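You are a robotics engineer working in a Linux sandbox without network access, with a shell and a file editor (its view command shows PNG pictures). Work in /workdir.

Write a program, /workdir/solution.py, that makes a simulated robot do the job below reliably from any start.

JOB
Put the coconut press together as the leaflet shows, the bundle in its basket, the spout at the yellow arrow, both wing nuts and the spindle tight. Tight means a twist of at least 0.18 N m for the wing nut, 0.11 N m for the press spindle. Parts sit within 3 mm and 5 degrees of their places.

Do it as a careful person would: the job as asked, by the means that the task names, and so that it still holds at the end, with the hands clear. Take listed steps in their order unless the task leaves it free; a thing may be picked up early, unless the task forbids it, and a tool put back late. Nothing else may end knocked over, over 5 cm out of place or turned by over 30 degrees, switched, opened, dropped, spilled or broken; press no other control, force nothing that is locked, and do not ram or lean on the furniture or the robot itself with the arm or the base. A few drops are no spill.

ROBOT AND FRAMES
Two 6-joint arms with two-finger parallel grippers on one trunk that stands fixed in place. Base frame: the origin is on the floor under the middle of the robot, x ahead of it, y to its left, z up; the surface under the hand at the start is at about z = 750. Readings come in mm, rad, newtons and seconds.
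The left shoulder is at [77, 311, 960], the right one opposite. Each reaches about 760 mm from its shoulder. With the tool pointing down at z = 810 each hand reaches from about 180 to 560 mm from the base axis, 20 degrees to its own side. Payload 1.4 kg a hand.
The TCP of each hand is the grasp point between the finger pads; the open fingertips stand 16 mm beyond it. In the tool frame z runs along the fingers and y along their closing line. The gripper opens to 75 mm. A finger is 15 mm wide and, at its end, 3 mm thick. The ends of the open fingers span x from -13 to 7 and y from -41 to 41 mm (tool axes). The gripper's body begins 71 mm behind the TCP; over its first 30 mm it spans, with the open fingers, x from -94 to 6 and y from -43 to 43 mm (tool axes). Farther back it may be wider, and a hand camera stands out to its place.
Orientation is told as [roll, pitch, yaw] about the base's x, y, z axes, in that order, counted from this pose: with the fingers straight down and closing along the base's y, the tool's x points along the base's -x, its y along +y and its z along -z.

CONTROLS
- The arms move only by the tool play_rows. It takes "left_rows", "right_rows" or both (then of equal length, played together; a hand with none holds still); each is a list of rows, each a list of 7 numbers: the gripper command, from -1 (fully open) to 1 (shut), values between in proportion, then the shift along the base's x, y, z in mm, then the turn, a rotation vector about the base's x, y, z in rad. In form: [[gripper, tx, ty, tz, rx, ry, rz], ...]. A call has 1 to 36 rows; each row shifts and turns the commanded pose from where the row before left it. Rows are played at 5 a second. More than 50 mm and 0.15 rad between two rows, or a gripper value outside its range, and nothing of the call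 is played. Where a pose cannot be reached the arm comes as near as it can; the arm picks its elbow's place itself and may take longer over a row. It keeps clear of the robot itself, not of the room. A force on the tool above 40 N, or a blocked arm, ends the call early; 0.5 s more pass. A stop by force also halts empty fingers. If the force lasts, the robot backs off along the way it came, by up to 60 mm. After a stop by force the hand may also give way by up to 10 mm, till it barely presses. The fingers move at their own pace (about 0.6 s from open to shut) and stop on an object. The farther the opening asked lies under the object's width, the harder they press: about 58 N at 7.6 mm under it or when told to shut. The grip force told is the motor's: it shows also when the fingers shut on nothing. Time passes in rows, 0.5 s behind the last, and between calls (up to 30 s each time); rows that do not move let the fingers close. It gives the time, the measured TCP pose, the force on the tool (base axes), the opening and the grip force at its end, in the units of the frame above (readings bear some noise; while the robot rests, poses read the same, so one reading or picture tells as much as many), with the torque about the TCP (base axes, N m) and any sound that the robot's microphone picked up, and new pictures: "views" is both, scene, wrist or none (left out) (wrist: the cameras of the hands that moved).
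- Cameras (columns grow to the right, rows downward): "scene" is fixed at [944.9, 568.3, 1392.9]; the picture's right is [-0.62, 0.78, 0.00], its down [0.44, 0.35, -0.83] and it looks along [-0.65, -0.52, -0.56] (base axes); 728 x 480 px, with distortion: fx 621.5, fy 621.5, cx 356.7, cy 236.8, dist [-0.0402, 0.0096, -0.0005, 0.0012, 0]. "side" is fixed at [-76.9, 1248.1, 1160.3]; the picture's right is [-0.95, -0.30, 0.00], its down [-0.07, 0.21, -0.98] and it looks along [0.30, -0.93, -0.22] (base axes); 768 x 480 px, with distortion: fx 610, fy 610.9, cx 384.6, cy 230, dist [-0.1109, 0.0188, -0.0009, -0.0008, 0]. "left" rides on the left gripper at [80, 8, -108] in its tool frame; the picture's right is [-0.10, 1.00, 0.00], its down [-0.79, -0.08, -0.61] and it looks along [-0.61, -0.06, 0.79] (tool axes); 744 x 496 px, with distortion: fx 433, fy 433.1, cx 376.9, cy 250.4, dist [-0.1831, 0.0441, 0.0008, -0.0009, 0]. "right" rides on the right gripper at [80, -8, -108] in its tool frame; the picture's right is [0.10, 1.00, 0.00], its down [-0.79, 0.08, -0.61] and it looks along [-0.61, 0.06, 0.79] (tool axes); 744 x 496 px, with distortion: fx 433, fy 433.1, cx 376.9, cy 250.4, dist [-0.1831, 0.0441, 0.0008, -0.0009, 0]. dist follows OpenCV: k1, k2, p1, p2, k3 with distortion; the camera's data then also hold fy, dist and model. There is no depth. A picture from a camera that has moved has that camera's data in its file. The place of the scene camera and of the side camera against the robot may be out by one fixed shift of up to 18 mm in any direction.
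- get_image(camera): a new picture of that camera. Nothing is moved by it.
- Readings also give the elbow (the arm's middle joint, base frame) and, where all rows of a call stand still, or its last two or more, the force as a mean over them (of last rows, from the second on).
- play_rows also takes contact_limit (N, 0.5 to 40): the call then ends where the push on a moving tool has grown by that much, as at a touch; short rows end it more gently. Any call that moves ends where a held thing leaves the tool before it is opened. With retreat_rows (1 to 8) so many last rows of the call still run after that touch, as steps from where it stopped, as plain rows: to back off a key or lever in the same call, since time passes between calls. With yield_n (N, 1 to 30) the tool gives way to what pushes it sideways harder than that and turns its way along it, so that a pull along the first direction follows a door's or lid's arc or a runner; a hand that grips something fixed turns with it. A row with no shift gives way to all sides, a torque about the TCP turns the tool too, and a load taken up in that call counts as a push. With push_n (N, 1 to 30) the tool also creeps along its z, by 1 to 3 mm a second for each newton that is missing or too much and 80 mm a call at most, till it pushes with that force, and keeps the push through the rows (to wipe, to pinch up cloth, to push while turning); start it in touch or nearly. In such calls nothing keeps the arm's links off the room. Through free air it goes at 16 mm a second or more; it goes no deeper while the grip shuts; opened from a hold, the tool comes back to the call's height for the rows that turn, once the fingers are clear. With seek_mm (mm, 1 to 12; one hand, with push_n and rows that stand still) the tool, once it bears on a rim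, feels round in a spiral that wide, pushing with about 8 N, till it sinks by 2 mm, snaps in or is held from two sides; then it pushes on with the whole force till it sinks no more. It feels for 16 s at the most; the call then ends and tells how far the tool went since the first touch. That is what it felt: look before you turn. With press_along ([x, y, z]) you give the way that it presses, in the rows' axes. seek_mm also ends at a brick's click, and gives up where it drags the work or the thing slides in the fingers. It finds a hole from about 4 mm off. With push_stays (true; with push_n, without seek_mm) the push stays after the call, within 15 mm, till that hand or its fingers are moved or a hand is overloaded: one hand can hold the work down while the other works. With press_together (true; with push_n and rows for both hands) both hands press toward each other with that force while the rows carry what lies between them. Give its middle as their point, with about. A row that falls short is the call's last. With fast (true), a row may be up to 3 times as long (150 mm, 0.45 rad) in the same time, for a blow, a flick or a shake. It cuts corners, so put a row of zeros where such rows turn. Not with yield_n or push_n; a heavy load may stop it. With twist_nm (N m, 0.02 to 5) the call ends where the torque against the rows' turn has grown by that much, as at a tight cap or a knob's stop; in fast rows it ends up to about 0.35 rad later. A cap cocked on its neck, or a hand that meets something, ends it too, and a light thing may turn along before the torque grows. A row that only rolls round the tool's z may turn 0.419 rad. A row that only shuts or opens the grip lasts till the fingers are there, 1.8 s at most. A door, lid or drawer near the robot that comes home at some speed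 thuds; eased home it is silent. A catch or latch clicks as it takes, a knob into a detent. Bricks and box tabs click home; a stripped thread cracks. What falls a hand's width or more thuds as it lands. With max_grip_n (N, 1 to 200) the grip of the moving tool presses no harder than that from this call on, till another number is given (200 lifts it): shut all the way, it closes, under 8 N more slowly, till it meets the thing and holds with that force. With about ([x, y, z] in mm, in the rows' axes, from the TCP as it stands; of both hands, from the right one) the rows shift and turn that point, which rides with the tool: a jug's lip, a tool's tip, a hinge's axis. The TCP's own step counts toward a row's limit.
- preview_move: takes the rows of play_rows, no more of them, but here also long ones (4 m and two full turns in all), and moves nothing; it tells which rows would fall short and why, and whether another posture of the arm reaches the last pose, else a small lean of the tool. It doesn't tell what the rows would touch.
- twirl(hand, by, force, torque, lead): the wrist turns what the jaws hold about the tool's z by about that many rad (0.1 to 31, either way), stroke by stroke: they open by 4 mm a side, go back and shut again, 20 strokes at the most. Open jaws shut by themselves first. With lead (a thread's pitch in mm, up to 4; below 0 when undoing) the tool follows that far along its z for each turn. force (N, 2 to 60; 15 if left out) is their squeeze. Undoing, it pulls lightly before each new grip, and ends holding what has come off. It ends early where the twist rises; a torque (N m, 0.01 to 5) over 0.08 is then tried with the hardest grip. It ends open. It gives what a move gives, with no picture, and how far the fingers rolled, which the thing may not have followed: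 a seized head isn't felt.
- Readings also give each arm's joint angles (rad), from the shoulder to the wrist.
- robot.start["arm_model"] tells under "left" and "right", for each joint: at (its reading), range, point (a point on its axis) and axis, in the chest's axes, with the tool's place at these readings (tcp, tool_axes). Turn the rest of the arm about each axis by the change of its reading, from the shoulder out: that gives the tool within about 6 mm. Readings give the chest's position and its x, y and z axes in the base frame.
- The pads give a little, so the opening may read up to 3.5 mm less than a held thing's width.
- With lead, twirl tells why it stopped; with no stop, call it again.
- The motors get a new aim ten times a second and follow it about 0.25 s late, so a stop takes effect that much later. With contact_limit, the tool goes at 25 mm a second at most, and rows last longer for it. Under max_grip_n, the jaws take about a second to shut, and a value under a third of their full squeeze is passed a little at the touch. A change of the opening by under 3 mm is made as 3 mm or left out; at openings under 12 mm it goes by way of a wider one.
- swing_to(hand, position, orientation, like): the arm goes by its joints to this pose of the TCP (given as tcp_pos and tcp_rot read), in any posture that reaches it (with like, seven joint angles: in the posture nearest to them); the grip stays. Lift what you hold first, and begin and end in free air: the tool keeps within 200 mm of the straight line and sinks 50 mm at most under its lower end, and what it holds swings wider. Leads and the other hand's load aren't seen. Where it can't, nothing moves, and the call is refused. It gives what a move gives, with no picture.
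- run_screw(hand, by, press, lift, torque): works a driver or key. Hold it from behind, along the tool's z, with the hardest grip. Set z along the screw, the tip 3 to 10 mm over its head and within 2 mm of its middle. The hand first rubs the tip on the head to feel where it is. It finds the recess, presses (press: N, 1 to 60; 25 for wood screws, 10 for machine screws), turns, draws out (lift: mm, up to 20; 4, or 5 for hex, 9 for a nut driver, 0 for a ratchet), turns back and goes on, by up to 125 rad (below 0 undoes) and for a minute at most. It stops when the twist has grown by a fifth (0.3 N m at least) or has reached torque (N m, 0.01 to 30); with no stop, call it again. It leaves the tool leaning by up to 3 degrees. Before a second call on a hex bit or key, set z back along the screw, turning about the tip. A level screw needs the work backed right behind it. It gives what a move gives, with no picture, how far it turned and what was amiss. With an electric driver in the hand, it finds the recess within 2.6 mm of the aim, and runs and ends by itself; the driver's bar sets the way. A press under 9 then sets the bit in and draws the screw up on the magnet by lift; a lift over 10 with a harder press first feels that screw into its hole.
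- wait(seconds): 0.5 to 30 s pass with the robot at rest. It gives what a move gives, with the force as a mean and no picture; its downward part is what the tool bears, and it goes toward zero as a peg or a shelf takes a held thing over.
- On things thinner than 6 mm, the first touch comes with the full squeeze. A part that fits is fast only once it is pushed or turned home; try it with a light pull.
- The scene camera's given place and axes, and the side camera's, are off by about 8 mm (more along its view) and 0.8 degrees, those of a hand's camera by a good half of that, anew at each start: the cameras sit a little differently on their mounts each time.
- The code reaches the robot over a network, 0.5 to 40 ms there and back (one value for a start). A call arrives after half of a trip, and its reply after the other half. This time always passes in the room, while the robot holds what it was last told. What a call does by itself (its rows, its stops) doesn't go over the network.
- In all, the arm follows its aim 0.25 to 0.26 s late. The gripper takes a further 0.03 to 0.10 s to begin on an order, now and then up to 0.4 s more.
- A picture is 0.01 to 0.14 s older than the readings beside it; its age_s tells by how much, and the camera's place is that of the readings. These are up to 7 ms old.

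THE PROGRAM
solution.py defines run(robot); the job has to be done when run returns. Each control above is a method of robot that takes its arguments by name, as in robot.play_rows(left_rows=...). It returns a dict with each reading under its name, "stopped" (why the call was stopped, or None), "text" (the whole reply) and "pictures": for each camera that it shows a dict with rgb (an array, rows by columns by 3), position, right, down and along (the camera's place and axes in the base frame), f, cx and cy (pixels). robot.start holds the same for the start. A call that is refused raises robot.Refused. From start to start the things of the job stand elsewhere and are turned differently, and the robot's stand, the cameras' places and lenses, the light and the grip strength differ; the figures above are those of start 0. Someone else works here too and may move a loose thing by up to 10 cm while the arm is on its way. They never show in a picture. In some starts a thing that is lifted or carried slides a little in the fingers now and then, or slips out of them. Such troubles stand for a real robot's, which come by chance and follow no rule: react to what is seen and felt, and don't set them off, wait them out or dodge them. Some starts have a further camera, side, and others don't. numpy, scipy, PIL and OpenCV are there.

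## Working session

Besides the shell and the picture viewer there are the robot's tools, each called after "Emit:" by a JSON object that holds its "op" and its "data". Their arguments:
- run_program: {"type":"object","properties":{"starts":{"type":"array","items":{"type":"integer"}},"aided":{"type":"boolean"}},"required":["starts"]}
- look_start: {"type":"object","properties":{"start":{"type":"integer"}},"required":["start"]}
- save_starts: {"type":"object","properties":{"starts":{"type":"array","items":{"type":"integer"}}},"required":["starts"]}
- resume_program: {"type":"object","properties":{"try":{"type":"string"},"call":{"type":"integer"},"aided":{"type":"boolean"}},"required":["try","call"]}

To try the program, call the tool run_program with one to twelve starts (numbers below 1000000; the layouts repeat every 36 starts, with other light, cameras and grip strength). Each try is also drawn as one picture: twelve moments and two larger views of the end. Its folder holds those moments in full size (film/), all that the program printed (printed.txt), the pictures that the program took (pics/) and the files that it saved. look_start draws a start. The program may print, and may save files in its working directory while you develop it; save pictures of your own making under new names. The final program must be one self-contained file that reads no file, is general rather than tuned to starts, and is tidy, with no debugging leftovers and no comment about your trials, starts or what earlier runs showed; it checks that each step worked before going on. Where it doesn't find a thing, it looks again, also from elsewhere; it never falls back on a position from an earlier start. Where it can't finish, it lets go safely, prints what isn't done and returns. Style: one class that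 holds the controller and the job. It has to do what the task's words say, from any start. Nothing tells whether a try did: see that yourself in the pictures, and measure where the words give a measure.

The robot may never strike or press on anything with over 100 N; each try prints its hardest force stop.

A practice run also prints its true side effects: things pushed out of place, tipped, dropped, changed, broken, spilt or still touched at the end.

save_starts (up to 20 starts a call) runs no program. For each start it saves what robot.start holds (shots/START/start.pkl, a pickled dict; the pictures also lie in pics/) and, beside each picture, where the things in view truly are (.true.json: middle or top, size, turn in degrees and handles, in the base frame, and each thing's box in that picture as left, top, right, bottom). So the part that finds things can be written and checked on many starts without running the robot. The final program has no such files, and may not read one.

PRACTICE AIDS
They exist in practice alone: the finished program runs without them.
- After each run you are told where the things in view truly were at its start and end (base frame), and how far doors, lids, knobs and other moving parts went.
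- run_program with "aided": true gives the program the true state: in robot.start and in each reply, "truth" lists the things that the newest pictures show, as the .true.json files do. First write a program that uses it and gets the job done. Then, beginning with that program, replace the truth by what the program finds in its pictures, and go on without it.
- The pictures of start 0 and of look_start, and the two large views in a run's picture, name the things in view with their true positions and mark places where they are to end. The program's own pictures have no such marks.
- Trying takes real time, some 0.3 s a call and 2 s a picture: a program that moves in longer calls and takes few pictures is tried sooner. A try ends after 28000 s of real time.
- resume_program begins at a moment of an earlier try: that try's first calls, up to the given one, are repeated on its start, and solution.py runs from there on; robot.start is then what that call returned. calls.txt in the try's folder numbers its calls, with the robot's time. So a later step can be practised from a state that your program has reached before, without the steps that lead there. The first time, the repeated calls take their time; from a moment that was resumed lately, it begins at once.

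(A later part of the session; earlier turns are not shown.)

```bash
cd /workdir && cat src/c_hand.py src/d_parts.py
```

```text
# ---------------------------------------------------------------- the hand

FINGER_FRONT = [(6.6, 24.94, -61.4), (6.6, 24.85, -54.4), (6.6, 8.52, -15.4), (6.6, 6.76, -9.4), (6.6, 5.07, .6),
                (6.6, 3.67, 8.6), (6.6, 2.3, 15.1)]
FINGER_BACK = [(-2.6, 0, 15.6), (-7.8, -.15, 10.6), (-17.1, 0, .6), (-44.3, 1.8, -29.4), (-52.2, 2.4, -37.4)]
FINGER_END = [(6.1, 2.2, 15.1), (6.1, .6, 15.1)]
FINGER_CUTS = [(16, -3, 2.8), (-15, -31.5, 8.6), (-38, -53, 18.4), (-54, -94, 25.3), (-71, -94, 25.3)]  # z, back, thick


def finger(side):
    cuts = [[(x, side * y, z) for x in (7, back) for y in (0, thick)] for z, back, thick in FINGER_CUTS]
    return shape([hull(a + b, 'black') for a, b in zip(cuts, cuts[1:])])


FINGERS = {side: finger(side) for side in (1, -1)}
PALM = shape([block((-94, 7), (-44, 44), (-90, -62), 'black'), block((-92, -60), (-17, 17), (-114, -90), 'black'),
              drum(30, -200, -90, 'black', at=pose([-44, 0, 0]))])


def hand_bodies(tool, opening):
    return [(tool, PALM)] + [(tool @ pose([0, side * opening / 2, 0]), FINGERS[side]) for side in (1, -1)]


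def finger_edges(view, mount, opening):
    """The outlines of a hand's fingers in its own camera, with their rates for a step of the camera's mount."""
    lines = np.array([pair for chain in (FINGER_FRONT, FINGER_BACK, FINGER_END) for pair in zip(chain, chain[1:])])
    points, tangents = along_lines(lines + [0, opening / 2, 0], 1.5)
    points, tangents = np.vstack([points, points * [1, -1, 1]]), np.vstack([-tangents, tangents * [1, -1, 1]])
    edges = project_edges(view, mount, pose(mount[:3, 3]), points - mount[:3, 3], tangents)
    edges.rates = -edges.rates
    edges.paint = np.full(len(points), 'black')
    edges.outline = edges.weight = edges.trust = np.ones(len(points))
    return subset(edges, in_picture(view, edges.pixels) & (edges.pixels[:, 1] < .85 * view.size[1]))


def hand_balls(opening):
    """Middles (tool frame) and radii of balls that cover the hand with its camera and wrist, with a margin."""
    cuts = between(FINGER_CUTS, [0, .2, .45, .7, 1, 1.4, 1.8, 2.3, 2.7])
    balls = [(x, side * (opening / 2 + y), z, (16 - z) / 16) for z, back, thick in cuts for side in (1, -1)
             for x in np.linspace(7, back, 2 + int(-back / 13)) for y in (0, thick)]
    balls += [(x, y, -73, 21) for x in (-4, -30, -56, -82) for y in np.linspace(-1, 1, 5) * max(32, opening / 2 + 12)]
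    balls += [(-44, 0, z, 37) for z in (-105, -135, -166, -195)] + [(x, 0, -118, 16) for x in (5, 25, 45, 65)]
    balls = np.array(balls + [(89, 0, -120, 32)], float)
    return balls[:, :3], balls[:, 3]


# ---------------------------------------------------------------- the arm

DOWN = np.diag([-1., 1., -1.])
UPPER_ARM, FOREARM, WRIST_LINK, WRIST_TO_TCP = 264., np.array([245., 0, 60]), 74.05, np.array([-43.95, 0, -166.3])
STRAIGHT = np.arctan2(FOREARM[2], FOREARM[0])
LOWEST = np.array([-1.7, -1.2, STRAIGHT + .25, -1.5, .35, -2.03])
HIGHEST = np.array([1.7, 2., 3., 1.5, 2.8, 2.03])
FRICTION = np.array([3., 9., 8., 5., 6.5, 5.5]) / 1000  # rad by which each joint trails its aim
STIFFNESS = np.array([80., 80., 80., 40., 12., 10.])  # N m per rad
LINK_MASSES = [(1, 1.47, (0, 0, 132)), (2, .98, (122, 0, 30)), (3, .47, (50, 0, -44)), (4, .4, (0, 0, 0)),
               (5, .55, (-3, 0, -85))]
LINK_SHAPES = {1: shape([drum(40, -30, 300, 'black')]), 2: shape([block((0, 280), (-36, 36), (20, 95), 'black')]),
               3: shape([block((0, 95), (-32, 32), (-106, 30), 'black')])}
LINK_BALLS = {2: [(x, 0, 60) for x in (0, 60, 120, 180, 245)], 3: [(62, 0, -74), (55, 0, -15)]}
CAMERA = shape([ball(22, (89, 0, -120), 'black'), block((-20, 80), (-10, 10), (-126, -110), 'black')])
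HAND_SPACE = shape([block((-115, 125), (-75, 75), (-230, -40), 'black')])
TRUNK = shape([block((-60, 162), (-432, 432), (790, 862), 'black'), drum(45, 860, 1700, 'black', at=pose([-25, 0, 0]))]
              + [drum(52, 860, 1000, 'black', at=pose([60, y, 0])) for y in (300, -300)])


def shoulder(side):
    return np.array([60., 300 * side, 960])


def joint_axes(side):
    return np.array([-side * Z, Y, Y, Y, side * X, side * Z])


def link_poses(side, q):
    """The frames behind the six joints and that of the tool, for one posture or many."""
    q = np.asarray(q) - np.array([0, 0, 1, 1, 1, 0]) * np.pi / 2
    places = [shoulder(side), 20 * X, UPPER_ARM * Z, FOREARM, -WRIST_LINK * Z, 0 * Z]
    frames = [np.eye(4)]
    for joint, (place, axis) in enumerate(zip(places, joint_axes(side))):
        frames.append(frames[-1] @ pose(place, turn(q[..., joint, None] * axis)))
    return frames[1:] + [frames[-1] @ pose(WRIST_TO_TCP, DOWN)]


def tool_pose(side, q):
    return link_poses(side, q)[-1]


def posture(side, T):
    """The joint angles for tool poses; beyond reach, the elbow is given as overstretched."""
    axes = T[..., :3, :3] @ DOWN
    wrist = T[..., :3, 3] - axes @ WRIST_TO_TCP - shoulder(side)
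    bearing = np.arctan2(wrist[..., 1], wrist[..., 0])
    c, s = np.cos(bearing)[..., None], np.sin(bearing)[..., None]
    ahead, across = c * axes[..., 0, :] + s * axes[..., 1, :], c * axes[..., 1, :] - s * axes[..., 0, :]
    pitch = np.arctan2(ahead[..., 2], axes[..., 2, 2])
    x = np.hypot(wrist[..., 0], wrist[..., 1]) - 20 + WRIST_LINK * np.sin(pitch)
    z = wrist[..., 2] + WRIST_LINK * np.cos(pitch)
    fore = norm(FOREARM)
    elbow = np.arccos(np.clip((x * x + z * z - UPPER_ARM ** 2 - fore ** 2) / (2 * UPPER_ARM * fore), -1, 1))
    lean = np.arctan2(x, z) - np.arctan2(fore * np.sin(elbow), UPPER_ARM + fore * np.cos(elbow))
    return np.stack([-side * bearing, lean, elbow + STRAIGHT, pitch - lean - elbow - STRAIGHT + np.pi,
                     np.pi / 2 - side * np.arcsin(np.clip(across[..., 2], -1, 1)),
                     side * np.arctan2(across[..., 0], across[..., 1])], -1)


def leeway(q):
    """How far (rad) a posture is from the nearest joint limit."""
    return np.minimum(q - LOWEST, HIGHEST - q).min(-1)


def arm_statics(side, q):
    """The step of the tool per turn of each joint (a row each), and the torque (N m) of the arm's weight on it."""
    frames = np.stack(link_poses(side, q), -3)
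    joints, tcp = frames[..., :6, :3, 3], frames[..., 6:, :3, 3]
    axes = np.einsum('...jab,jb->...ja', frames[..., :6, :3, :3], joint_axes(side))
    torque = sum((np.arange(6) <= link) * np.cross(axes, frames[..., [link], :3, :] @ [*at, 1] - joints)[..., 2] * mass
                 for link, mass, at in LINK_MASSES)
    return np.concatenate([np.cross(axes, tcp - joints), axes], -1), torque * -9.81e-3


def told_tool(reply, hand):
    return pose(reply[hand + '_tcp_pos'], Rotation.from_euler('xyz', reply[hand + '_tcp_rot']).as_matrix() @ DOWN)


# ---------------------------------------------------------------- the things (origin: middle of the underside)

TABLE, BOARD = 750., 8.
ROD_X, ROD_TOP, BASE_TOP, TUBE_LENGTH, BEAM_HEIGHT, BUSH_TOP, BAR_HEIGHT = 85.2, 161., 14., 114., 18., 23.7, 70.
ALONG_X, ALONG_Y = spun(Y * np.pi / 2), spun(-X * np.pi / 2)
RODS = pose([[ROD_X, 0, 0], [-ROD_X, 0, 0]])
FLAT = np.array([1., 1, 0, 0, 0, 1])


def part(solids, ways=1, mass=0., holds=(), leans=((0, 0),), freedom=np.ones(6), rough=.15, creases=.5, match=.36,
         squeeze=60.):
    """A shape that looks the same in so many ways about z (0: in all), and may rest at these leans about x and y.

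    Each hold is a point between the pads, the closing line, the width there and its worth."""
    body = shape(solids, ways=ways, mass=mass, freedom=freedom, rough=rough, creases=creases, match=match,
                 squeeze=squeeze, holds=holds, grips=None, telling=50)
    rests = spun(np.radians([(*lean, 0) for lean in leans]))
    body.rests = raised(rests, -carry(rests, body.skin)[..., 2].min(1) * np.any(leans, 1))
    return body


def grips_of(body):
    """The tool poses, in a part's frame, from which the fingers can take it."""
    if body.grips is None:
        found = []
        for point, closing, width, worth in body.holds:
            level = spun(turn_onto(Y, unit(np.array(closing, float)))) @ spun(np.outer(circle(30), Y))
            axes = np.vstack([level, level @ about_z(np.pi)])
            if body.ways == 0 or np.hypot(*point[:2]) > 45:
                axes = (about_z(circle(24))[:, None] @ pose(point) @ axes).reshape(-1, 4, 4)
            else:
                axes = pose(point) @ axes
            opening = min(width + (14 if width < 10 else 20), 75)
            for pad, firmness in (((1.5, 0, 10.5), .8), ((-1.5, 0, 3), 1.)):
                tools = axes @ pose(-np.array(pad))
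                middles, radii = hand_balls(opening)
                free = clearance([(np.eye(4), body)], carry(tools, middles), radii) > 1.5
                found += [(T, width, opening, worth * firmness) for T in tools[free]]
        body.grips = Record(**dict(zip(('tool', 'width', 'opening', 'worth'), map(np.array, zip(*found)))))
    return body.grips


BASE = part([block((-105, 105), (-75, 75), (3.5, BASE_TOP), 'green', 1.5),
             hull([(x, y, z) for x, y in ((0, -73.5), (12.4, -62), (-12.4, -62)) for z in (13, 14.2)], 'brass')]
            + [drum(5, 12, ROD_TOP - 1, 'steel', at=rod) for rod in RODS]
            + [drum(5, ROD_TOP - 1, ROD_TOP, 'steel', top=4, at=rod) for rod in RODS]
            + [drum(3.3, low, high, 'steel', top=top, at=pin) for pin in about_z(circle(4)) @ pose([46.1, 46.1, 0])
               for low, high, top in ((14, 20.2, None), (20.2, 22.7, .5))], freedom=FLAT, match=.33)
PAN = part([drum(60.4, 1, 2, 'steel'), drum(60.4, 2, 24, 'steel', bore=59.2, top=63.9),
            drum(45, 2, 9, 'steel', top=43.1), drum(5.8, -89, -61, 'steel', bore=4.8, at=pose(9 * Z) @ ALONG_Y)],
           mass=.15, holds=[((0, 62, 15), (0, 1, -.12), 1.5, 1.)])
BASKET = part([drum(49.8, 0, 75, 'steel', bore=46.5)], ways=0, mass=.15, holds=[((0, 48, 66), Y, 3.3, 1.)],
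              leans=[(0, 0), (90, 0)])
BUNDLE = part([drum(21, 0, 6, 'pale', top=27.3), drum(27.3, 6, 44.5, 'pale'), drum(27.3, 44.5, 49, 'pale', top=22),
               drum(8.5, 50, 51, 'red', bore=5.8)], ways=0, mass=.08, holds=[((0, 0, 40), Y, 55, 1.)], rough=1.,
              creases=0., match=.27, squeeze=15.)
PLATE = part([drum(45, 1.5, 6, 'steel'), drum(15.7, 6, 11, 'steel', top=12), drum(12, 11, 50, 'steel'),
              drum(12, 50, 51, 'steel', top=11)], ways=0, mass=.2, holds=[((0, 0, 39), Y, 24, 1.)],
             leans=[(0, 0), (55, 0)])
TUBE = part([drum(9.8, 0, TUBE_LENGTH, 'black', bore=5.9)], ways=0, mass=.05, leans=[(0, 0), (90, 0)], match=.45,
            holds=[((0, 0, 102), Y, 19.6, 1.), ((0, 0, 84), Y, 19.6, 1.)])
BEAM = part([block((-105, 105), (-16, 16), (0, BEAM_HEIGHT), 'green', 1.),
             drum(14.1, BEAM_HEIGHT, BUSH_TOP, 'brass', bore=9.8)]
            + [drum(5.75, -.1, BEAM_HEIGHT + .1, 'black', at=rod) for rod in RODS], ways=2, mass=.3,
            holds=[((x, 0, 10), Y, 32, 1 - abs(x) / 60) for x in (0, 25, -25)] + [((30, 0, 9), Z, 18, .3)],
            leans=[(0, 0), (90, 0)])
WING = ((9, 1), (16.5, 4.6), (25, 14.2), (23.6, 23), (14.4, 22.9), (9, 11.6))
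NUT = part([drum(10.1, 0, 12.8, 'brass', bore=6)]
           + [hull([(side * x, y, z) for x, z in WING for y in (-1.8, 1.8)], 'brass') for side in (1, -1)],
           ways=2, mass=.03, holds=[((0, 0, 9), Y, 20, 1.), ((0, 0, 16), X, 49.5, .6)], match=.45,
           leans=[(0, 0), (35, 0), (0, 35), (90, 0), (127, 0)])
SPINDLE = part([drum(7.8, 0, 58, 'steel'), drum(12, 58, 79.5, 'steel'),
                drum(4.9, -43, 43, 'steel', at=pose(BAR_HEIGHT * Z) @ ALONG_X)]
               + [ball(9.2, (x, 0, BAR_HEIGHT), 'red') for x in (48, -48)], ways=2, mass=.2, leans=[(86, 0), (0, 0)],
               holds=[((0, 0, BAR_HEIGHT), Y, 24, 1.), ((0, 0, 47), X, 15.6, .9), ((0, 0, 38), X, 15.6, .7)])
TRAY = part([block((-155, 155), (-135, 135), (1.5, BOARD), 'pale', 1.)], ways=2, freedom=FLAT, rough=1.5, creases=0.)
SOCKET = part([drum(16, 0, 30, 'pale', bore=8.6)], ways=0, freedom=FLAT, rough=.4)
LEAFLET = part([hull([(x, y, z) for x, z in ((-96, 0), (96, 0), (50, 265)) for y in (-280, 280)], 'pale')],
               freedom=FLAT, rough=4., creases=0.)
THINGS = {'base': BASE, 'left board': TRAY, 'right board': TRAY, 'basket': BASKET, 'pan': PAN, 'bundle': BUNDLE,
          'plate': PLATE, 'first tube': TUBE, 'second tube': TUBE, 'beam': BEAM, 'socket': SOCKET, 'spindle': SPINDLE,
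          'first nut': NUT, 'second nut': NUT, 'leaflet': LEAFLET}


def guides_of(body):
    """The points of a part that have to meet their places when it is fitted."""
    return RODS[:, :3, 3] if body is BEAM else np.zeros((1, 3))


def seats_at(body, x, z):
    return pose([x, 0, z]) @ about_z(circle(12 if body.ways == 0 or body is NUT or body is SPINDLE else body.ways))
```

```bash
cd /workdir && cat src/f_belief.py src/g_move.py
```

```text
# ---------------------------------------------------------------- the job

def sigmas(shift, rotation):
    return np.r_[np.broadcast_to(shift, 3), np.broadcast_to(rotation, 3)]


# An arm's faults: offsets of its joints, their sag per N m, a fixed shift of the tool, and slack that comes and goes.
USUAL_FAULTS = np.array([[0, 0, -20, 0, 0, 0], [0, .8, 4, 5, 4, 0], [0] * 6, [0] * 6]) / 1000
FAULT_SPREAD = np.array([[.006, .008, .025, .05, .04, .04], [0, .0006, .002, .003, .003, 0], sigmas(15, .002),
                         sigmas(.7, .003)])
PARKED = np.array([-.45, 0., 1.55, 1.4, np.pi / 2, 0.])
APPROACH, LIFT = 42., 36.


class PressJob:
    """Puts the press together.

    One Kalman filter holds the poses of all things, the mounts of the hand cameras and the faults of the arms;
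    every picture corrects it. A step that cannot be done raises RuntimeError."""

    def __init__(self, robot):
        self.robot, self.dice = robot, np.random.default_rng(1)
        self.spread, self.frames = np.zeros((0, 0)), []
        self.arms = self.left, self.right = self.add_arm('left', 1), self.add_arm('right', -1)
        self.things = {name: self.add_frame(name, np.eye(4), np.zeros(6), None, shape=body, credit=0., last=None)
                       for name, body in THINGS.items()}
        self.base = self.things['base']
        self.read(robot.start)
        for arm in self.arms:
            self.learn(self.rates(arm)[:3], np.eye(3) / 30, (arm.told - self.place(arm))[:3, 3] / 30)

    # ------------------------------------------------------------ what the robot believes

    def add_unknowns(self, deviations):
        self.spread = block_diag(self.spread, np.diag(np.ravel(deviations) ** 2))
        return slice(len(self.spread) - np.size(deviations), len(self.spread))

    def add_frame(self, name, T, deviations, parent, **more):
        self.frames.append(Record(name=name, T=T, parent=parent, slot=self.add_unknowns(deviations), **more))
        return self.frames[-1]

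    def add_arm(self, name, side):
        tool = told_tool(self.robot.start, name)
        arm = Record(name=name, side=side, q=posture(side, tool), aim=posture(side, tool), grip=75., load=None,
                     faults=USUAL_FAULTS.copy(), slot=self.add_unknowns(FAULT_SPREAD), mounted=False)
        mount = inverse(tool) @ told_pose(self.robot.start['pictures'][name])
        arm.camera = self.add_frame(name + ' camera', mount, sigmas(5.5, .006), arm)
        return arm

    def read(self, reply):
        """Takes in the readings of a reply; the farther an arm has moved, the less is known of its slack."""
        for arm in self.arms:
            arm.told, arm.opening = told_tool(reply, arm.name), reply[arm.name + '_grip_width']
            arm.q, before = posture(arm.side, arm.told), arm.q
            arm.motions, arm.weight = arm_statics(arm.side, arm.q)
            kept, slack = np.exp(-norm(arm.q - before)), slice(arm.slot.stop - 6, arm.slot.stop)
            arm.faults[3] *= kept
            self.spread[slack] *= kept
            self.spread[:, slack] *= kept
            self.spread[slack, slack] += np.diag(FAULT_SPREAD[3] ** 2) * (1 - kept ** 2)
        return reply

    def place(self, frame):
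        """The pose of a thing, a camera or an arm's tool in the robot's base frame."""
        if frame is None:
            return np.eye(4)
        if frame in self.arms:
            return self.tool_at(frame, frame.q, frame.weight)
        return self.place(frame.parent) @ frame.T

    def tool_at(self, arm, q, weight):
        offsets, sag, shift, slack = arm.faults
        T = tool_pose(arm.side, q + offsets + sag * weight)
        return pose(T[..., :3, 3] + (shift + slack)[:3], turn((shift + slack)[3:]) @ T[..., :3, :3])

    def posture_for(self, arm, T):
        """The joint readings at which the tool truly has these poses."""
        offsets, sag, shift, slack = arm.faults
        q = posture(arm.side, pose(T[..., :3, 3] - (shift + slack)[:3], turn(-(shift + slack)[3:]) @ T[..., :3, :3]))
        q, near = q - offsets, leeway(q) > -.15
        q[near] -= sag * arm_statics(arm.side, q[near])[1]
        return q

    def rates(self, frame):
        """How a frame's pose changes with each unknown."""
        rates = np.zeros((6, len(self.spread)))
        if frame in self.arms:
            rates[:, frame.slot] = np.hstack([frame.motions.T, frame.motions.T * frame.weight, np.eye(6), np.eye(6)])
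        elif frame is not None:
            axes = self.place(frame.parent)[:3, :3]
            rates = lever(axes @ frame.T[:3, 3]) @ self.rates(frame.parent)
            rates[:, frame.slot] = block_diag(axes, axes)
        return rates

    def rates_against(self, frame, other):
        return self.rates(frame) - lever((self.place(frame) - self.place(other))[:3, 3]) @ self.rates(other)

    def learn(self, rates, information, vector, noise=0.):
        """The filter's update by a measurement that is given in information form."""
        shared = self.spread @ rates.T
        gain = shared @ inverse(np.eye(len(rates)) + information @ (rates @ shared + noise))
        change = gain @ vector
        self.spread -= gain @ information @ shared.T
        self.spread = (self.spread + self.spread.T) / 2
        for frame in self.frames:
            frame.T = nudged(frame.T, change[frame.slot])
        for arm in self.arms:
            arm.faults += change[arm.slot].reshape(4, 6)

    def doubt(self, thing, shift, rotation):
        """Allows for a move of about this size that was not seen."""
        self.spread[thing.slot, thing.slot] += np.diag(sigmas(shift, rotation) ** 2 * thing.shape.freedom)

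    def attach(self, thing, parent):
        """From now on the thing rides on this frame: an arm, the base or, with None, the table."""
        back = inverse(self.place(parent))
        change = np.eye(len(self.spread))
        change[thing.slot] = block_diag(back[:3, :3], back[:3, :3]) @ self.rates_against(thing, parent)
        self.spread = change @ self.spread @ change.T
        thing.T, thing.parent = back @ self.place(thing), parent
        for arm in self.arms:
            arm.load = thing if arm is parent else None if arm.load is thing else arm.load

    def assume(self, thing, T, deviations):
        """Forgets what was known of a thing and starts anew from this pose."""
        self.attach(thing, None)
        self.spread[thing.slot], self.spread[:, thing.slot] = 0, 0
        self.spread[thing.slot, thing.slot] = np.diag(deviations ** 2)
        thing.T, thing.credit = T, .2

    def known(self, but=()):
        return [thing for thing in self.things.values() if thing.credit > 0 and thing not in but]

    def bodies(self, but=()):
        return [(np.eye(4), TRUNK)] + [(self.place(thing), thing.shape) for thing in self.known(but)]

    def arm_bodies(self, arm):
        links, tool = link_poses(arm.side, arm.q), self.place(arm)
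        return [(links[i], body) for i, body in LINK_SHAPES.items()] + hand_bodies(tool, arm.opening) + [(tool, CAMERA)]

    def other(self, arm):
        return self.left if arm is self.right else self.right

    # ------------------------------------------------------------ moving

    def play(self, arm, aims, **options):
        """Plays a row for each commanded posture; tells why the rows were cut short, or None."""
        for first in range(0, len(aims), 36):
            chunk = np.vstack([arm.aim, aims[first:first + 36]])
            poses = tool_pose(arm.side, chunk)
            rows = [[1 - arm.grip / 37.5, *step_between(A, B).tolist()] for A, B in zip(poses, poses[1:])]
            arm.reply = self.read(self.robot.play_rows(**{arm.name + '_rows': rows}, **options))
            cut = arm.reply['stopped'] or ('a row fell short' if 'short' in arm.reply['text'] else None)
            arm.aim = arm.q.copy() if cut else chunk[-1]
            if cut:
                return cut
        return None

    def drive(self, arm, path, pace=1., lead=None, **options):
        """Moves through postures, starting and ending gently. The aim leads by what friction holds back."""
        knots = np.vstack([arm.q, path])
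        fine = between(knots, np.linspace(0, len(knots) - 1, 16 * len(knots) - 15))
        if lead is None:
            swings = accumulate(np.diff(fine, axis=0) / .003, lambda a, b: np.clip(a + b, -1, 1), initial=np.zeros(6))
            lead = FRICTION * np.array(list(swings)) + self.burden(arm, fine)
        fine = np.vstack([arm.aim, (fine + lead)[1:]])
        poses = tool_pose(arm.side, fine)
        shifts = norm(np.diff(poses[:, :3, 3], axis=0), axis=1) / 44
        turns = norm(turn_of(poses[1:, :3, :3] @ np.swapaxes(poses[:-1, :3, :3], 1, 2)), axis=1) / .135
        effort = np.r_[0, np.cumsum(np.max([shifts, turns, np.abs(np.diff(fine, axis=0)).max(1) / .22], 0))] / pace
        count = int(effort[-1]) + 4
        speeds = np.minimum(1, np.minimum(np.arange(1, count + 1) / 2, np.arange(count, 0, -1) / 4))
        where = np.interp(np.cumsum(speeds) / speeds.sum() * effort[-1], effort, np.arange(len(fine)))
        return self.play(arm, between(fine, where), **options)

    def burden(self, arm, q):
        """The lead of the aim that bears the weight of what the hand holds."""
        return arm_statics(arm.side, q)[0][..., 2] / STIFFNESS * (arm.load.shape.mass * 9.81e-3 if arm.load else 0)

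    def line(self, arm, target):
        start = self.place(arm)
        step = step_between(start, target)
        count = int(max(norm(step[:3]) / 12, norm(step[3:]) / .1)) + 1
        path = self.posture_for(arm, nudged(start, np.outer(np.arange(1, count + 1) / count, step)))
        return np.clip(path, LOWEST, HIGHEST)

    def glide(self, arm, target, pace=.35, **options):
        """Moves the tool along a straight line."""
        return self.drive(arm, self.line(arm, target), pace, **options)

    def arrive(self, arm, target, way, within, tries=4):
        """Backs off a little and comes in again along the way, until the tool is this close to the target.

        Every joint arrives from the same side each time, so that its friction repeats and can be allowed for."""
        goal, before = self.posture_for(arm, np.array([target, pose(-3 * way) @ target]))
        lead = arm.aim - arm.q
        rub = lead - self.burden(arm, goal)
        heading = np.sign(np.where(np.abs(goal - before) > .001, goal - before, rub))
        lead = np.where(heading * rub > .3 * FRICTION, lead, lead - rub + heading * FRICTION)
        for _ in range(tries):
            if self.miss(arm, target) < within:
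                break
            back = heading * (2 * FRICTION + .014)
            self.play(arm, goal + lead - np.outer([1, 1, .55, .2, 0], back))
            lead = lead + .6 * np.clip(goal - arm.q, -.015, .015)
        return self.miss(arm, target)

    def miss(self, arm, target):
        """How far (mm) the tool, or the leading end of its load, is from the target; a load's height counts less."""
        tool = self.place(arm)
        points = carry(arm.load.T, guides_of(arm.load.shape)) if arm.load else np.zeros((1, 3))
        shifts = (carry(target, points) - carry(tool, points)) * [1, 1, .3 if arm.load else 1]
        return max(norm(shifts, axis=1).max(), 30 * norm(step_between(tool, target)[3:]))

    def set_grip(self, arm, opening, rows=3, **options):
        arm.grip = float(np.clip(opening, 0, 75))
        self.play(arm, np.tile(arm.aim, (rows, 1)), **options)

    def room(self, arm, q, bodies, opening=None, cargo=np.zeros((0, 3))):
        """For each posture, the room that the arm has, with points (tool frame) that it carries."""
        middles, radii = hand_balls(max(arm.opening, arm.grip) if opening is None else opening)
        links = link_poses(arm.side, q)
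        points = np.concatenate([carry(self.tool_at(arm, q, arm.weight), np.vstack([middles, cargo]))]
                                + [carry(links[i], balls) for i, balls in LINK_BALLS.items()], 1)
        radii = np.r_[radii, np.zeros(len(cargo)), np.full(sum(map(len, LINK_BALLS.values())), 45)]
        return np.minimum(clearance(bodies, points, radii), (points[..., 2] - radii).min(1) - self.floor())

    def floor(self):
        """Until the bench has been surveyed, the hands stay above all that may stand on it."""
        return TABLE if self.things['leaflet'].credit > 0 else TABLE + 250

    def obstacles(self, arm, but=()):
        return self.bodies([arm.load, *but]) + self.arm_bodies(self.other(arm))

    def travel(self, arm, goal, pace=1.):
        """Moves to a posture by way of two others, chosen for a short path with much room."""
        bodies = self.obstacles(arm)
        cargo = carry(arm.load.T, arm.load.shape.skin) if arm.load else np.zeros((0, 3))
        ends = np.array([arm.q, goal])
        least = min(5, self.room(arm, ends, bodies, cargo=cargo).min() - 1.5)

        def length(a, b):
            return norm((a - b) * [400, 400, 300, 200, 160, 110], axis=-1)

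        def cost(a, b):
            room = self.room(arm, np.linspace(a, b, int(length(a, b) / 12) + 2), bodies, cargo=cargo)
            return length(a, b) * np.mean(1 + ((30 - room) / 9) ** 2) if room.min() > least else np.inf

        def stops(end, count, reach):
            tool = tool_pose(arm.side, end)
            inward = unit((shoulder(arm.side) - tool[:3, 3]) * [1, 1, 0])
            shares = self.dice.uniform([.1, -.15, 0], [1, .6, .4], (count, 3)) * self.dice.uniform(.2, 1, (count, 1))
            near = posture(arm.side, pose(reach * shares @ [Z, inward, -tool[:3, 2]]) @ tool)
            near = np.clip(near + self.dice.normal(size=near.shape) * (reach - 220) / 1000, LOWEST, HIGHEST)
            return np.vstack([end, near]), np.array([0] + [cost(end, q) + 20 for q in near])

        for reach in (220, 350, 500):
            (firsts, costs_in), (seconds, costs_out) = (stops(end, 12, reach) for end in ends)
            spans = length(firsts[:, None], seconds)
            bounds = costs_in[:, None] + costs_out + spans
            best, path = np.inf, None
            for rank, (i, j) in enumerate(zip(*np.unravel_index(np.argsort(bounds, axis=None), bounds.shape))):
                if bounds[i, j] * (1 + rank / 100) >= best:
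                    break
                total = bounds[i, j] - spans[i, j] + cost(firsts[i], seconds[j])
                if total < best:
                    best, path = total, np.array([firsts[i], seconds[j], goal])
            if path is not None:
                return self.drive(arm, path, pace * (.7 if arm.load else 1))
        return 'no free path'
```

```bash
cd /workdir && cat src/h_look.py src/i_grasp.py src/j_fit.py
```

```text
    # ------------------------------------------------------------ looking

    def picture(self, arm):
        view = prepare(self.robot.get_image(camera=arm.name)['pictures'][arm.name])
        view.arm = arm
        if not arm.mounted and arm.load is None:
            self.find_mount(view)
        return view

    def find_mount(self, view):
        """Finds how a camera sits on its hand from the outlines of the fingers."""
        camera = view.arm.camera
        mount, rates = camera.T, np.eye(len(self.spread))[camera.slot]
        for reach in (None, None, 4):
            gone = step_between(camera.T, mount)
            fit = match_edges(view, finger_edges(view, mount, view.arm.opening), np.diag(sigmas(5.5, .006) ** 2),
                              -gone, reach)
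            mount = nudged(mount, fit.step)
        if fit.match > .65:
            self.learn(rates, fit.information / 3, (fit.vector + fit.information @ gone) / 3,
                       np.diag(sigmas(.15, .001) ** 2))
            view.arm.mounted = True

    def blinds(self, arm, but=()):
        """All that may hide something from a hand's camera."""
        return self.bodies(but) + self.arm_bodies(self.other(arm)) + hand_bodies(self.place(arm), arm.opening)

    def track(self, view, thing):
        """Corrects the belief by a thing's edges. Tells whether it is there, or None if the picture cannot show it."""
        camera, T, body = self.place(view.arm.camera), self.place(thing), thing.shape
        rates = self.rates_against(thing, view.arm.camera)
        sight = (T - camera)[:3, 3]
        noise = body.rough ** 2 * block_diag(np.eye(3) + np.outer(sight, sight) * 2 / body.radius ** 2,
                                             np.eye(3) * 2 / body.radius ** 2)
        spread = rates @ self.spread @ rates.T + noise
        fit = fit_shape(view, camera, T, body, spread + np.diag(sigmas(1.2, .5 / body.radius) ** 2),
                        self.blinds(view.arm, [thing]))
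        if fit is None or norm(sight) > 650:
            return None
        shown = min(1., fit.edges.weight.sum() / body.telling)
        if fit.match < body.match + .25 * (1 - shown):
            return None if shown < .6 else False
        step = step_between(T, fit.T)
        if step @ np.linalg.solve(np.eye(6) + fit.information @ spread, fit.information @ step) > 30:
            self.doubt(thing, norm(step[:3]), norm(step[3:]))
        self.learn(rates, fit.information, fit.vector, noise)
        thing.credit, thing.last = min(1., thing.credit + shown * fit.match), self.place(thing)[:3, 3]
        return True

    def look(self, arm, things):
        """Takes a picture with a hand's camera and tells for each of the things whether it is where it should be."""
        view = self.picture(arm)
        return [self.track(view, thing) for thing in things]

    def viewpoint(self, arm, points, away, but=(), bonus=lambda rays: -rays[:, 2], shun=()):
        """A posture from which the hand's camera sees the points from about that far, or None."""
        points, mount = np.reshape(points, (-1, 3)), arm.camera.T
        axes = Rotation.random(9000, self.dice).as_matrix()
        rays = axes @ mount[:3, :3] @ unit(np.array([0, -.27, 1]))
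        ranges = away * self.dice.uniform(.9, 1.5, len(axes)) ** 2
        eyes = points.mean(0) - ranges[:, None] * rays
        q = self.posture_for(arm, pose(eyes - axes @ mount[:3, 3], axes))
        merit = bonus(rays) - np.abs(np.log(ranges / away)) - .12 * norm(q - arm.q, axis=1) - .2 * axes[:, 2, 2]
        fit = np.flatnonzero((leeway(q) > .1) & (np.abs(q[:, 4] - np.pi / 2) < .9) & (rays[:, 2] < 0))
        fit = fit[np.argsort(-merit[fit])][:400]
        bodies = self.obstacles(arm) + list(shun)
        fit = fit[self.room(arm, q[fit], bodies) > 25] if len(fit) else fit
        for point in points:
            toward = eyes[fit] - point
            merit[fit] -= 2 / len(points) * (cast(self.obstacles(arm, but), point, unit(toward))[0] < ranges[fit])
        return q[fit[np.argmax(merit[fit])]] if len(fit) else None

    def nearer_arm(self, point):
        """The empty hand that is nearer to a point."""
        return min(self.arms, key=lambda arm: (arm.load is not None, norm(point - shoulder(arm.side))))

    def inspect(self, thing):
        """Takes a close look at a thing; one that is not where it was is searched for."""
        for _ in range(4):
            self.find([thing])
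            middle = carry(self.place(thing), thing.shape.middle)
            arm = self.nearer_arm(middle)
            self.park(self.other(arm))
            q = self.viewpoint(arm, middle, 170 + thing.shape.radius, [thing])
            if q is not None:
                arm.grip = 75.
                self.travel(arm, q)
            self.doubt(thing, 3, .05)
            if self.look(arm, self.known([thing]) + [thing])[-1]:
                return
        raise RuntimeError(f'the {thing.name} cannot be made out')

    # ------------------------------------------------------------ taking and putting down

    def merits(self, arm, thing, poses, grips, rise):
        """How well (0 to 1) the arm could hold the thing at each pose by each grip, lift it and draw back from it."""
        tools = (poses[:, None] @ grips.tool).reshape(-1, 4, 4)
        openings = np.tile(np.minimum(grips.opening, 62) if thing.shape is BUNDLE else grips.opening, len(poses))
        bodies = self.bodies([thing])
        merit = np.ones(len(tools)) * ramp(-tools[:, 2, 2], -.6, 1.)
        lifts = np.linspace(rise, 0, int(rise / 25) + 2)
        stages = [(lift, 0) for lift in lifts] + [(0, APPROACH), (0, APPROACH / 2)]
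        for with_room in (False, True):
            for lift, back in stages:
                for opening in np.unique(openings):
                    rows = np.flatnonzero((merit > 0) & (openings == opening))
                    for rows in np.array_split(rows, len(rows) // 1500 + 1) if len(rows) else ():
                        q = self.posture_for(arm, raised(tools[rows], lift) @ pose(-back * Z))
                        ease = ramp(leeway(q), .03, .3)
                        if with_room:
                            ease = ramp(self.room(arm, q, bodies, opening), .3, 4)
                        merit[rows] = np.minimum(merit[rows], ease * ramp(-tools[rows, 2, 2], -.6, 1.))
        return merit.reshape(len(poses), -1)

    def spare_places(self, thing, count=60):
        """Poses in which the thing could be put down on a free part of a board."""
        body, boards = thing.shape, [self.place(board) for board in self.known() if board.shape is TRAY]
        spots = self.dice.uniform(-1, 1, (6 * count, 3)) * (TRAY.half - .7 * body.radius) * [1, 1, 0] + BOARD * Z
        poses = np.array(boards)[self.dice.integers(len(boards), size=len(spots))] @ pose(spots)
        poses = poses @ about_z(self.dice.uniform(0, 2 * np.pi, len(spots))) @ body.rests[0]
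        return poses[clearance(self.bodies([thing]), carry(raised(poses, 14.), body.skin)) > 12][:count]

    def plan_grip(self, thing, goals, rise):
        """The arm and the grip by which to take the thing, and where to put it down first if no grip serves both ends."""
        grips, here = grips_of(thing.shape), self.place(thing)[None]
        taking = [self.merits(arm, thing, here, grips, LIFT)[0] * grips.worth for arm in self.arms]
        plans = []
        for arm, merit in zip(self.arms, taking):
            rows = np.argsort(-merit)[:min(np.count_nonzero(merit), 400)]
            if len(rows):
                both = merit[rows] * self.merits(arm, thing, goals, subset(grips, rows), rise).max(0)
                plans.append((both.max(), arm, rows[both.argmax()], None))
        if plans and max(plan[0] for plan in plans) < .15:
            places = self.spare_places(thing)
            onward = np.full(len(places), .01)
            for arm in self.arms:
                merit = self.merits(arm, thing, goals, grips, rise).max(0) * grips.worth
                rows = np.argsort(-merit)[:150]
                onward = np.maximum(onward, (merit[rows] * self.merits(arm, thing, places, subset(grips, rows), LIFT)).max(1))
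            for arm, merit in zip(self.arms, taking):
                rows = np.argsort(-merit)[:60]
                both = merit[rows] * self.merits(arm, thing, places, subset(grips, rows), LIFT) * np.sqrt(onward[:, None])
                place, row = np.unravel_index(both.argmax(), both.shape)
                plans.append((.6 * both.max(), arm, rows[row], places[place]))
        merit, arm, row, stopover = max(plans, key=lambda plan: plan[0], default=(0, None, 0, None))
        if merit <= 0:
            raise RuntimeError(f'no hand can take the {thing.name}')
        return Record(arm=arm, grip=subset(grips, row), stopover=stopover, merit=merit)

    def still_there(self, arm, thing, T):
        """Looks whether the thing is still at this pose, and keeps track of its neighbours too."""
        self.doubt(thing, 3, .04)
        self.look(arm, self.known([thing]) + [thing])
        step = step_between(T, self.place(thing))
        return thing.credit > 0 and norm(step[:3]) < 10 and norm(step[3:]) < .25

    def take(self, arm, thing, grip):
        """Picks the thing up; tells whether it is in the hand."""
        planned, arm.grip = self.place(thing), grip.opening
        if self.travel(arm, self.posture_for(arm, planned @ grip.tool @ pose(-APPROACH * Z))):
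            return False
        if not self.still_there(arm, thing, planned):
            return False
        self.glide(arm, self.place(thing) @ grip.tool)
        self.doubt(thing, 1, .02)
        there = self.look(arm, [thing])[0] is not False
        if there and self.miss(arm, self.place(thing) @ grip.tool) > 2.5:
            self.glide(arm, self.place(thing) @ grip.tool)
        if there and self.miss(arm, self.place(thing) @ grip.tool) < 7:
            self.set_grip(arm, 0, 7, max_grip_n=thing.shape.squeeze)
            if -6 < arm.opening - grip.width < 5:
                self.attach(thing, arm)
                arm.held, arm.spread = arm.opening, grip.opening
                self.glide(arm, raised(self.place(arm), LIFT))
                return self.holds(arm)
        self.draw_back(arm, grip.opening)
        return False

    def holds(self, arm):
        """Looks how the load sits in the fingers; one that has slipped out of them counts as lost."""
        thing = arm.load
        if arm.opening > .5 * arm.held:
            view = self.picture(arm)
            for shift, rotation in ((2, .06), (6, .25)):
                self.doubt(thing, shift, rotation)
                if self.track(view, thing):
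                    return True
            if abs(arm.opening - arm.held) < 1:
                return True
        self.attach(thing, None)
        thing.credit, thing.last = 0, self.place(thing)[:3, 3]
        return False

    def draw_back(self, arm, opening):
        self.set_grip(arm, opening)
        self.glide(arm, self.place(arm) @ pose(-APPROACH * Z))

    def let_go(self, arm, parent=None):
        """Eases the arm off, opens the hand and draws it back."""
        thing = arm.load
        self.play(arm, np.tile(arm.q + np.clip(arm.aim - arm.q, -FRICTION / 2, FRICTION / 2), (2, 1)))
        self.attach(thing, parent)
        self.draw_back(arm, min(arm.spread, 63))
        self.doubt(thing, 1.5, .03)

    def put_down(self, arm, T):
        """Sets the load down at this pose on the bench."""
        thing = arm.load
        if self.travel(arm, self.posture_for(arm, raised(T, LIFT) @ inverse(thing.T))) is None and self.holds(arm):
            self.glide(arm, raised(T, -4.) @ inverse(thing.T), .25)
            self.let_go(arm)
            self.doubt(thing, 3, .1)
            self.look(arm, [thing])

    def park(self, arm):
        if norm(arm.q - PARKED) > .15:
            self.travel(arm, PARKED)

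    def fetch(self, thing, seats, rise):
        """Gets the thing into a hand that can bring it to one of these seats on the base; gives the arm and the seat."""
        for _ in range(8):
            arm = thing.parent
            if arm not in self.arms:
                self.inspect(thing)
                plan = self.plan_grip(thing, self.place(self.base) @ seats, rise)
                arm = plan.arm
                self.park(self.other(arm))
                if self.take(arm, thing, plan.grip) and plan.stopover is not None:
                    self.put_down(arm, plan.stopover)
            if arm.load is thing:
                grip = Record(tool=inverse(thing.T)[None], opening=np.array([arm.spread]))
                merits = self.merits(arm, thing, self.place(self.base) @ seats, grip, rise)
                if merits.max() > 0:
                    return arm, seats[merits.argmax()]
                places = self.spare_places(thing)
                self.put_down(arm, places[self.merits(arm, thing, places, grip, LIFT).argmax()])
        raise RuntimeError(f'the {thing.name} could not be picked up')

    # ------------------------------------------------------------ fitting parts

    def press_parts(self):
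        return [self.base] + [thing for thing in self.known() if thing.parent is self.base]

    def watch(self, arm, points, sweep):
        """Brings the other hand's camera to where it sees these points from the side, clear of these tool poses."""
        watcher, own = self.other(arm), unit(points.mean(0) - self.place(arm.camera)[:3, 3])
        shun = [(T, HAND_SPACE) for T in sweep]
        q = self.viewpoint(watcher, points, 190 + .5 * norm(np.ptp(points, axis=0)), self.press_parts() + [arm.load],
                           lambda rays: -1.5 * (rays @ own) ** 2 - 2 * (rays[:, 2] + .45) ** 2, shun)
        if q is not None:
            self.travel(watcher, q)

    def hover(self, arm, seat, height, within):
        """Holds the load this high over its seat on the base, as both cameras see it; tells whether it still has it."""
        thing = arm.load
        for look in range(4):
            self.doubt(thing, .4, .01)
            for viewer in (arm, self.other(arm)):
                self.look(viewer, self.press_parts() + [thing])
            target = raised(self.place(self.base) @ seat, height) @ inverse(thing.T)
            miss = self.miss(arm, target)
            if miss > 4:
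                self.glide(arm, target, .3)
            self.arrive(arm, target, -Z, within, 6)
            if arm.opening < .5 * arm.held:
                return self.holds(arm)
            if miss < 2.5:
                break
        return True

    def height_over(self, thing, seat):
        return (inverse(self.place(self.base) @ seat) @ self.place(thing))[2, 3]

    def lower(self, arm, by, pace=.15):
        """Goes straight on down with the same lead of the aim; tells how far the tool got."""
        start = self.place(arm)
        self.drive(arm, self.line(arm, raised(start, -by)), pace, arm.aim - arm.q)
        return (start - self.place(arm))[2, 3]

    def offer(self, thing, seats, entry):
        """Brings a part over its seat, which it enters at this height, and the other hand's camera beside it."""
        arm, seat = self.fetch(thing, seats, entry + 18)
        goal = self.place(self.base) @ seat
        if self.travel(arm, self.posture_for(arm, raised(goal, entry + 18) @ inverse(thing.T))) or not self.holds(arm):
            return None, None
        self.watch(arm, carry(raised(goal, entry), guides_of(thing.shape)),
                   raised(goal, np.array([0, entry / 2, entry + 18])) @ inverse(thing.T))
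        return arm, seat

    def fit(self, thing, seats, entry, within):
        """Puts a part on one of these seats on the base, and looks whether it sits there."""
        for _ in range(5):
            arm, seat = self.offer(thing, seats, entry)
            for _ in range(6 if arm else 0):
                if not self.hover(arm, seat, entry + 4, within):
                    break
                self.lower(arm, min(entry + 8, 16), .1)
                height = self.height_over(thing, seat)
                if height < entry - 5 and height > 1:
                    self.lower(arm, height + 5, .3)
                if self.height_over(thing, seat) < 2.5:
                    self.let_go(arm, self.base)
                    for viewer in self.arms:
                        self.look(viewer, self.press_parts())
                    break
                self.glide(arm, raised(self.place(arm), entry + 14 - self.height_over(thing, seat)))
            if self.sits(thing, seats):
                return
        raise RuntimeError(f'the {thing.name} does not go into its place')

    def sits(self, thing, seats):
        """Whether the thing is believed to be on one of these seats."""
        for T in inverse(self.place(self.base) @ seats) @ self.place(thing):
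            turned = abs(yaw_of(T)) if thing.shape.ways else 0
            if norm(T[:2, 3]) < 2.5 and abs(T[2, 3]) < 2.5 and max(turned, lean_of(T)) < .07:
                return thing.credit > 0 and thing.parent is self.base
        return False
```

```bash
cd /workdir && cat tools/env.py tools/build.py tools/dev.py tools/aid.py tools/e7.py tools/truth.py tools/mont.py
```

```text
import glob,pickle,sys,time
_s=''.join(open(f).read() for f in sorted(glob.glob('/workdir/src/[a-z]_*.py')));open('/workdir/tmp/all.py','w').write(_s);exec(compile(_s,'/workdir/tmp/all.py','exec'))
np.set_printoptions(precision=2,suppress=True,linewidth=200)
from mont import mont
import truth
def bgr(v): return np.ascontiguousarray(np.clip(v.rgb,0,255).astype(np.uint8)[...,::-1])
def draw(img,e,votes=None,k=1):
    for i,p in enumerate(e.pixels):
        v=1 if votes is None else votes[i]
        cv2.circle(img,tuple((((p+.5)*k-.5)*16).astype(int)),12,(255*(1-v),255*v,255*(1-v)),-1,cv2.LINE_AA,4)
    return img
import glob,sys
s=''.join(open(f).read() for f in sorted(glob.glob('/workdir/src/[a-z]_*.py')))
for f in sys.argv[1:]: s+='\n'+open('/workdir/tools/'+f+'.py').read()
open('/workdir/solution.py','w').write(s);compile(s,'solution.py','exec');print(s.count('\n'),'lines')
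import pickle,time,traceback,os
np.set_printoptions(precision=2,suppress=True,linewidth=220)
LOG=open('log.txt','w');NOW=[0,0]
def say(*a): print('%4d %6.1f'%tuple(NOW),*a,file=LOG,flush=True)
class Spy:
    def __init__(s,r): s.r=r;s.start=r.start;s.Refused=r.Refused;s.truth={};s.note(r.start)
    def note(s,o):
        s.o=o;NOW[1]=o.get('t',NOW[1])
        for n in {t['name'] for t in o.get('truth',[])}: s.truth[n]=[t for t in o['truth'] if t['name']==n]
    def __getattr__(s,n):
        def f(**k):
            o=getattr(s.r,n)(**k);NOW[0]+=1;s.note(o)
            x=[l for l in o['text'].split('\n') if not l.startswith(('t:','left_','right_','chest','left joints','right joints'))]
            if x and n!='get_image': say('TEXT',n,' | '.join(x)[:700])
            return o
        return f
_fit=fit_shape;LAST=[None]
def fit_shape(*a,**k):
    LAST[0]=_fit(*a,**k);return LAST[0]
def fmt(st): return '[%s]'%' '.join('%.1f'%x for x in st*[1,1,1,57.3,57.3,57.3])
class Dev(PressJob):
    def picture(s,arm):
        v=super().picture(arm);v.n=NOW[0];v.im=np.ascontiguousarray(s.robot.o['pictures'][arm.name]['rgb'][...,::-1]).copy();v.pic=s.robot.o['pictures'][arm.name]
        cv2.imwrite('v%04d.jpg'%v.n,v.im);s.dump('s%04d'%v.n,dict(v.pic,rgb=cv2.imencode('.png',v.im)[1]),arm.name);return v
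    def dump(s,name,*more):
        st=dict(spread=s.spread.astype(np.float64),frames={f.name:{k:(getattr(v,'name',None) if k=='parent' else v) for k,v in vars(f).items() if k!='shape'} for f in s.frames},
          arms={a.name:{k:(getattr(v,'name',None) if k=='load' else v) for k,v in vars(a).items() if k not in('camera','reply')} for a in s.arms},more=more,now=list(NOW),
          rest={k:v for k,v in vars(s).items() if k not in('robot','spread','frames','arms','left','right','things','base')})
        pickle.dump(st,open(name+'.pkl','wb'))
    def load(s,path):
        st=pickle.load(open(path,'rb'));s.spread=st['spread'];by={f.name:f for f in [*s.frames,*s.arms]};by[None]=None;vars(s).update(st['rest'])
        for n,d in [*st['frames'].items(),*st['arms'].items()]: vars(by[n]).update({k:by[v] if k in('parent','load') else v for k,v in d.items()})
        NOW[:]=st['now'];return st['more']
    def track(s,v,t):
        T=s.place(t);t0=time.process_time();r=super().track(v,t);f=LAST[0]
        if f is not None:
            say(' see',v.arm.name[0],t.name,r,'m%.2f w%.0f'%(f.match,f.edges.weight.sum()),fmt(step_between(T,f.T)),'->',s.place(t)[:3,3].round(1),'y%.1f l%.1f'%(57.3*yaw_of(s.place(t)),57.3*lean_of(s.place(t))))
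            for p,n,m,w in zip(f.edges.pixels,f.edges.normals,f.edges.rates@f.step,f.votes): cv2.circle(v.im,tuple(((p+m*n)*16).astype(int)),10,(255*(1-w),255*w*bool(r),255*(1-w*bool(r))),-1,cv2.LINE_AA,4)
            cv2.imwrite('v%04d.jpg'%v.n,v.im)
        return r
    def travel(s,arm,goal,*a,**k):
        t0=time.process_time();r=super().travel(arm,goal,*a,**k);say('travel',arm.name[0],s.place(arm)[:3,3].round(),r or '','err',fmt(step_between(tool_pose(arm.side,goal),arm.told)),'cpu%.1f'%(time.process_time()-t0));return r
    def miss(s,arm,target):
        say('  miss',fmt(step_between(target,s.place(arm))),((arm.aim-arm.q)*1e3).round());return super().miss(arm,target)
def run(robot):
    j=Dev(Spy(robot))
    try: main(j)
    except Exception: say(traceback.format_exc());print(traceback.format_exc()[-600:])
    say('cpu',time.process_time())
def spy(name,show=lambda s,r,*a:r):
    f=getattr(Dev,name)
    def g(s,*a,**k):
        t0=time.process_time();r=f(s,*a,**k);say(name,*[x.name for x in a if hasattr(x,'name')],'=>',show(s,r,*a),'cpu%.1f'%(time.process_time()-t0));return r
    setattr(Dev,name,g)
def wr(arm): return 'F%s M%s o%.1f'%(np.array(arm.reply[arm.name+'_ft_force']),np.array(arm.reply[arm.name+'_wrist_torque']),arm.opening)
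spy('plan_grip',lambda s,r,t,*a:'%s m%.2f tcp%s z%s x%s stop%s'%(r.arm.name,r.merit,r.grip.tool[:3,3].round(),(s.place(t)@r.grip.tool)[:3,2],(s.place(t)@r.grip.tool)[:3,0],None if r.stopover is None else r.stopover[:3,3]))
spy('take',lambda s,r,arm,t,g:(r,wr(arm),r and fmt(step_between(inverse(g.tool),t.T)),((arm.aim-arm.q)*1e3).round()))
spy('lower',lambda s,r,arm,by,*a:'%.1f of %.1f %s rel%s'%(r,by,wr(arm),arm.load and fmt(step_between(np.eye(4),inverse(s.place(s.base))@s.place(arm.load)))))
spy('sits',lambda s,r,t,*a:(r,t.T[:3,3],'y%.1f l%.1f'%(57.3*yaw_of(t.T),57.3*lean_of(t.T))))
KEY={'press base':'base','spouted drip pan':'pan','punched press basket':'basket','grated coconut bundle':'bundle','pressing plate':'plate','spacer tube':'tube','cross beam':'beam','wing nut':'nut','press spindle':'spindle','coconut press parts board':'board'}
def seed(j,wanted):
    for n,L in j.robot.truth.items():
        if n not in KEY: continue
        k=KEY[n]
        for t,x in zip(sorted(L,key=lambda t:-t['centre'][1]),{'board':('left ','right '),'tube':('first ','second '),'nut':('first ','second ')}.get(k,('',))):
            th=j.things[x+k];R=turn(Z*np.radians(t['yaw']+90*(k=='board')))
            if th.credit>0 or th not in wanted: continue
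            if k=='spindle': R=R@turn(X*np.radians(t['tilt']))
            j.assume(th,pose(np.array(t['centre'])-R@th.shape.middle,R),sigmas(2,.12 if t['tilt'] else .01))
            if k in('base','board'): j.assume(th,pose([*t['centre'][:2],750],R),sigmas([.5,.5,.1],[.001,.001,.01]))
Dev.find=seed
def begin(j):
    seed(j,list(j.things.values()));a,b=j.things['first tube'].T,j.things['second tube'].T
    j.assume(j.things['socket'],pose((b+(b-a)*95/60)[:3,3]),sigmas([8,8,.1],.001))
    j.assume(j.things['leaflet'],pose((j.things['left board'].T+j.things['right board'].T)[:3,3]/2+[310,0,0]),sigmas([15,1,0],[0,0,.06]))
    for arm in j.arms: j.look(arm,j.known()[:3])
def main(j):
    begin(j)
    for n,x,z,entry,within in (('pan',0,14,9,.8),('basket',0,16,22,.8),('bundle',0,23,70,1),('plate',0,73,19,.7),('first tube',ROD_X,14,147,.5),('second tube',-ROD_X,14,147,.5),('beam',0,128,33,.6)):
        t=j.things[n];say('=====',n);j.dump('cp_'+n);j.fit(t,seats_at(t.shape,x,z),entry,within)
    j.dump('cp_nut');say('===== end')
import json,glob,pickle
def things(s):
    out=[]
    for f in sorted(glob.glob(f'/workdir/shots/{s}/pics/*.true.json')):
        for t in json.load(open(f))['things']:
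            if not any(o['name']==t['name'] and o['centre']==t['centre'] for o in out): out.append(t)
    return out
def start(s): return pickle.load(open(f'/workdir/shots/{s}/start.pkl','rb'))
import cv2,numpy as np,sys
def mont(ims,out,cols=2,scale=1.0):
    ims=[cv2.resize(i,None,fx=scale,fy=scale,interpolation=cv2.INTER_AREA if scale<1 else cv2.INTER_CUBIC) for i in ims]
    H=max(i.shape[0] for i in ims);W=max(i.shape[1] for i in ims)
    cols=min(cols,len(ims));rows=-(-len(ims)//cols);o=np.zeros((rows*H,cols*W,3),np.uint8)
    for k,i in enumerate(ims): o[k//cols*H:k//cols*H+i.shape[0],k%cols*W:k%cols*W+i.shape[1]]=i
    cv2.imwrite(out,o)
if __name__=='__main__':
    ims=[]
    for f in sys.argv[4:]:
        i=cv2.imread(f);cv2.putText(i,f.split('/')[-1],(5,20),0,.7,(255,0,255),2);ims.append(i)
    mont(ims,sys.argv[1],int(sys.argv[2]),float(sys.argv[3]))
```

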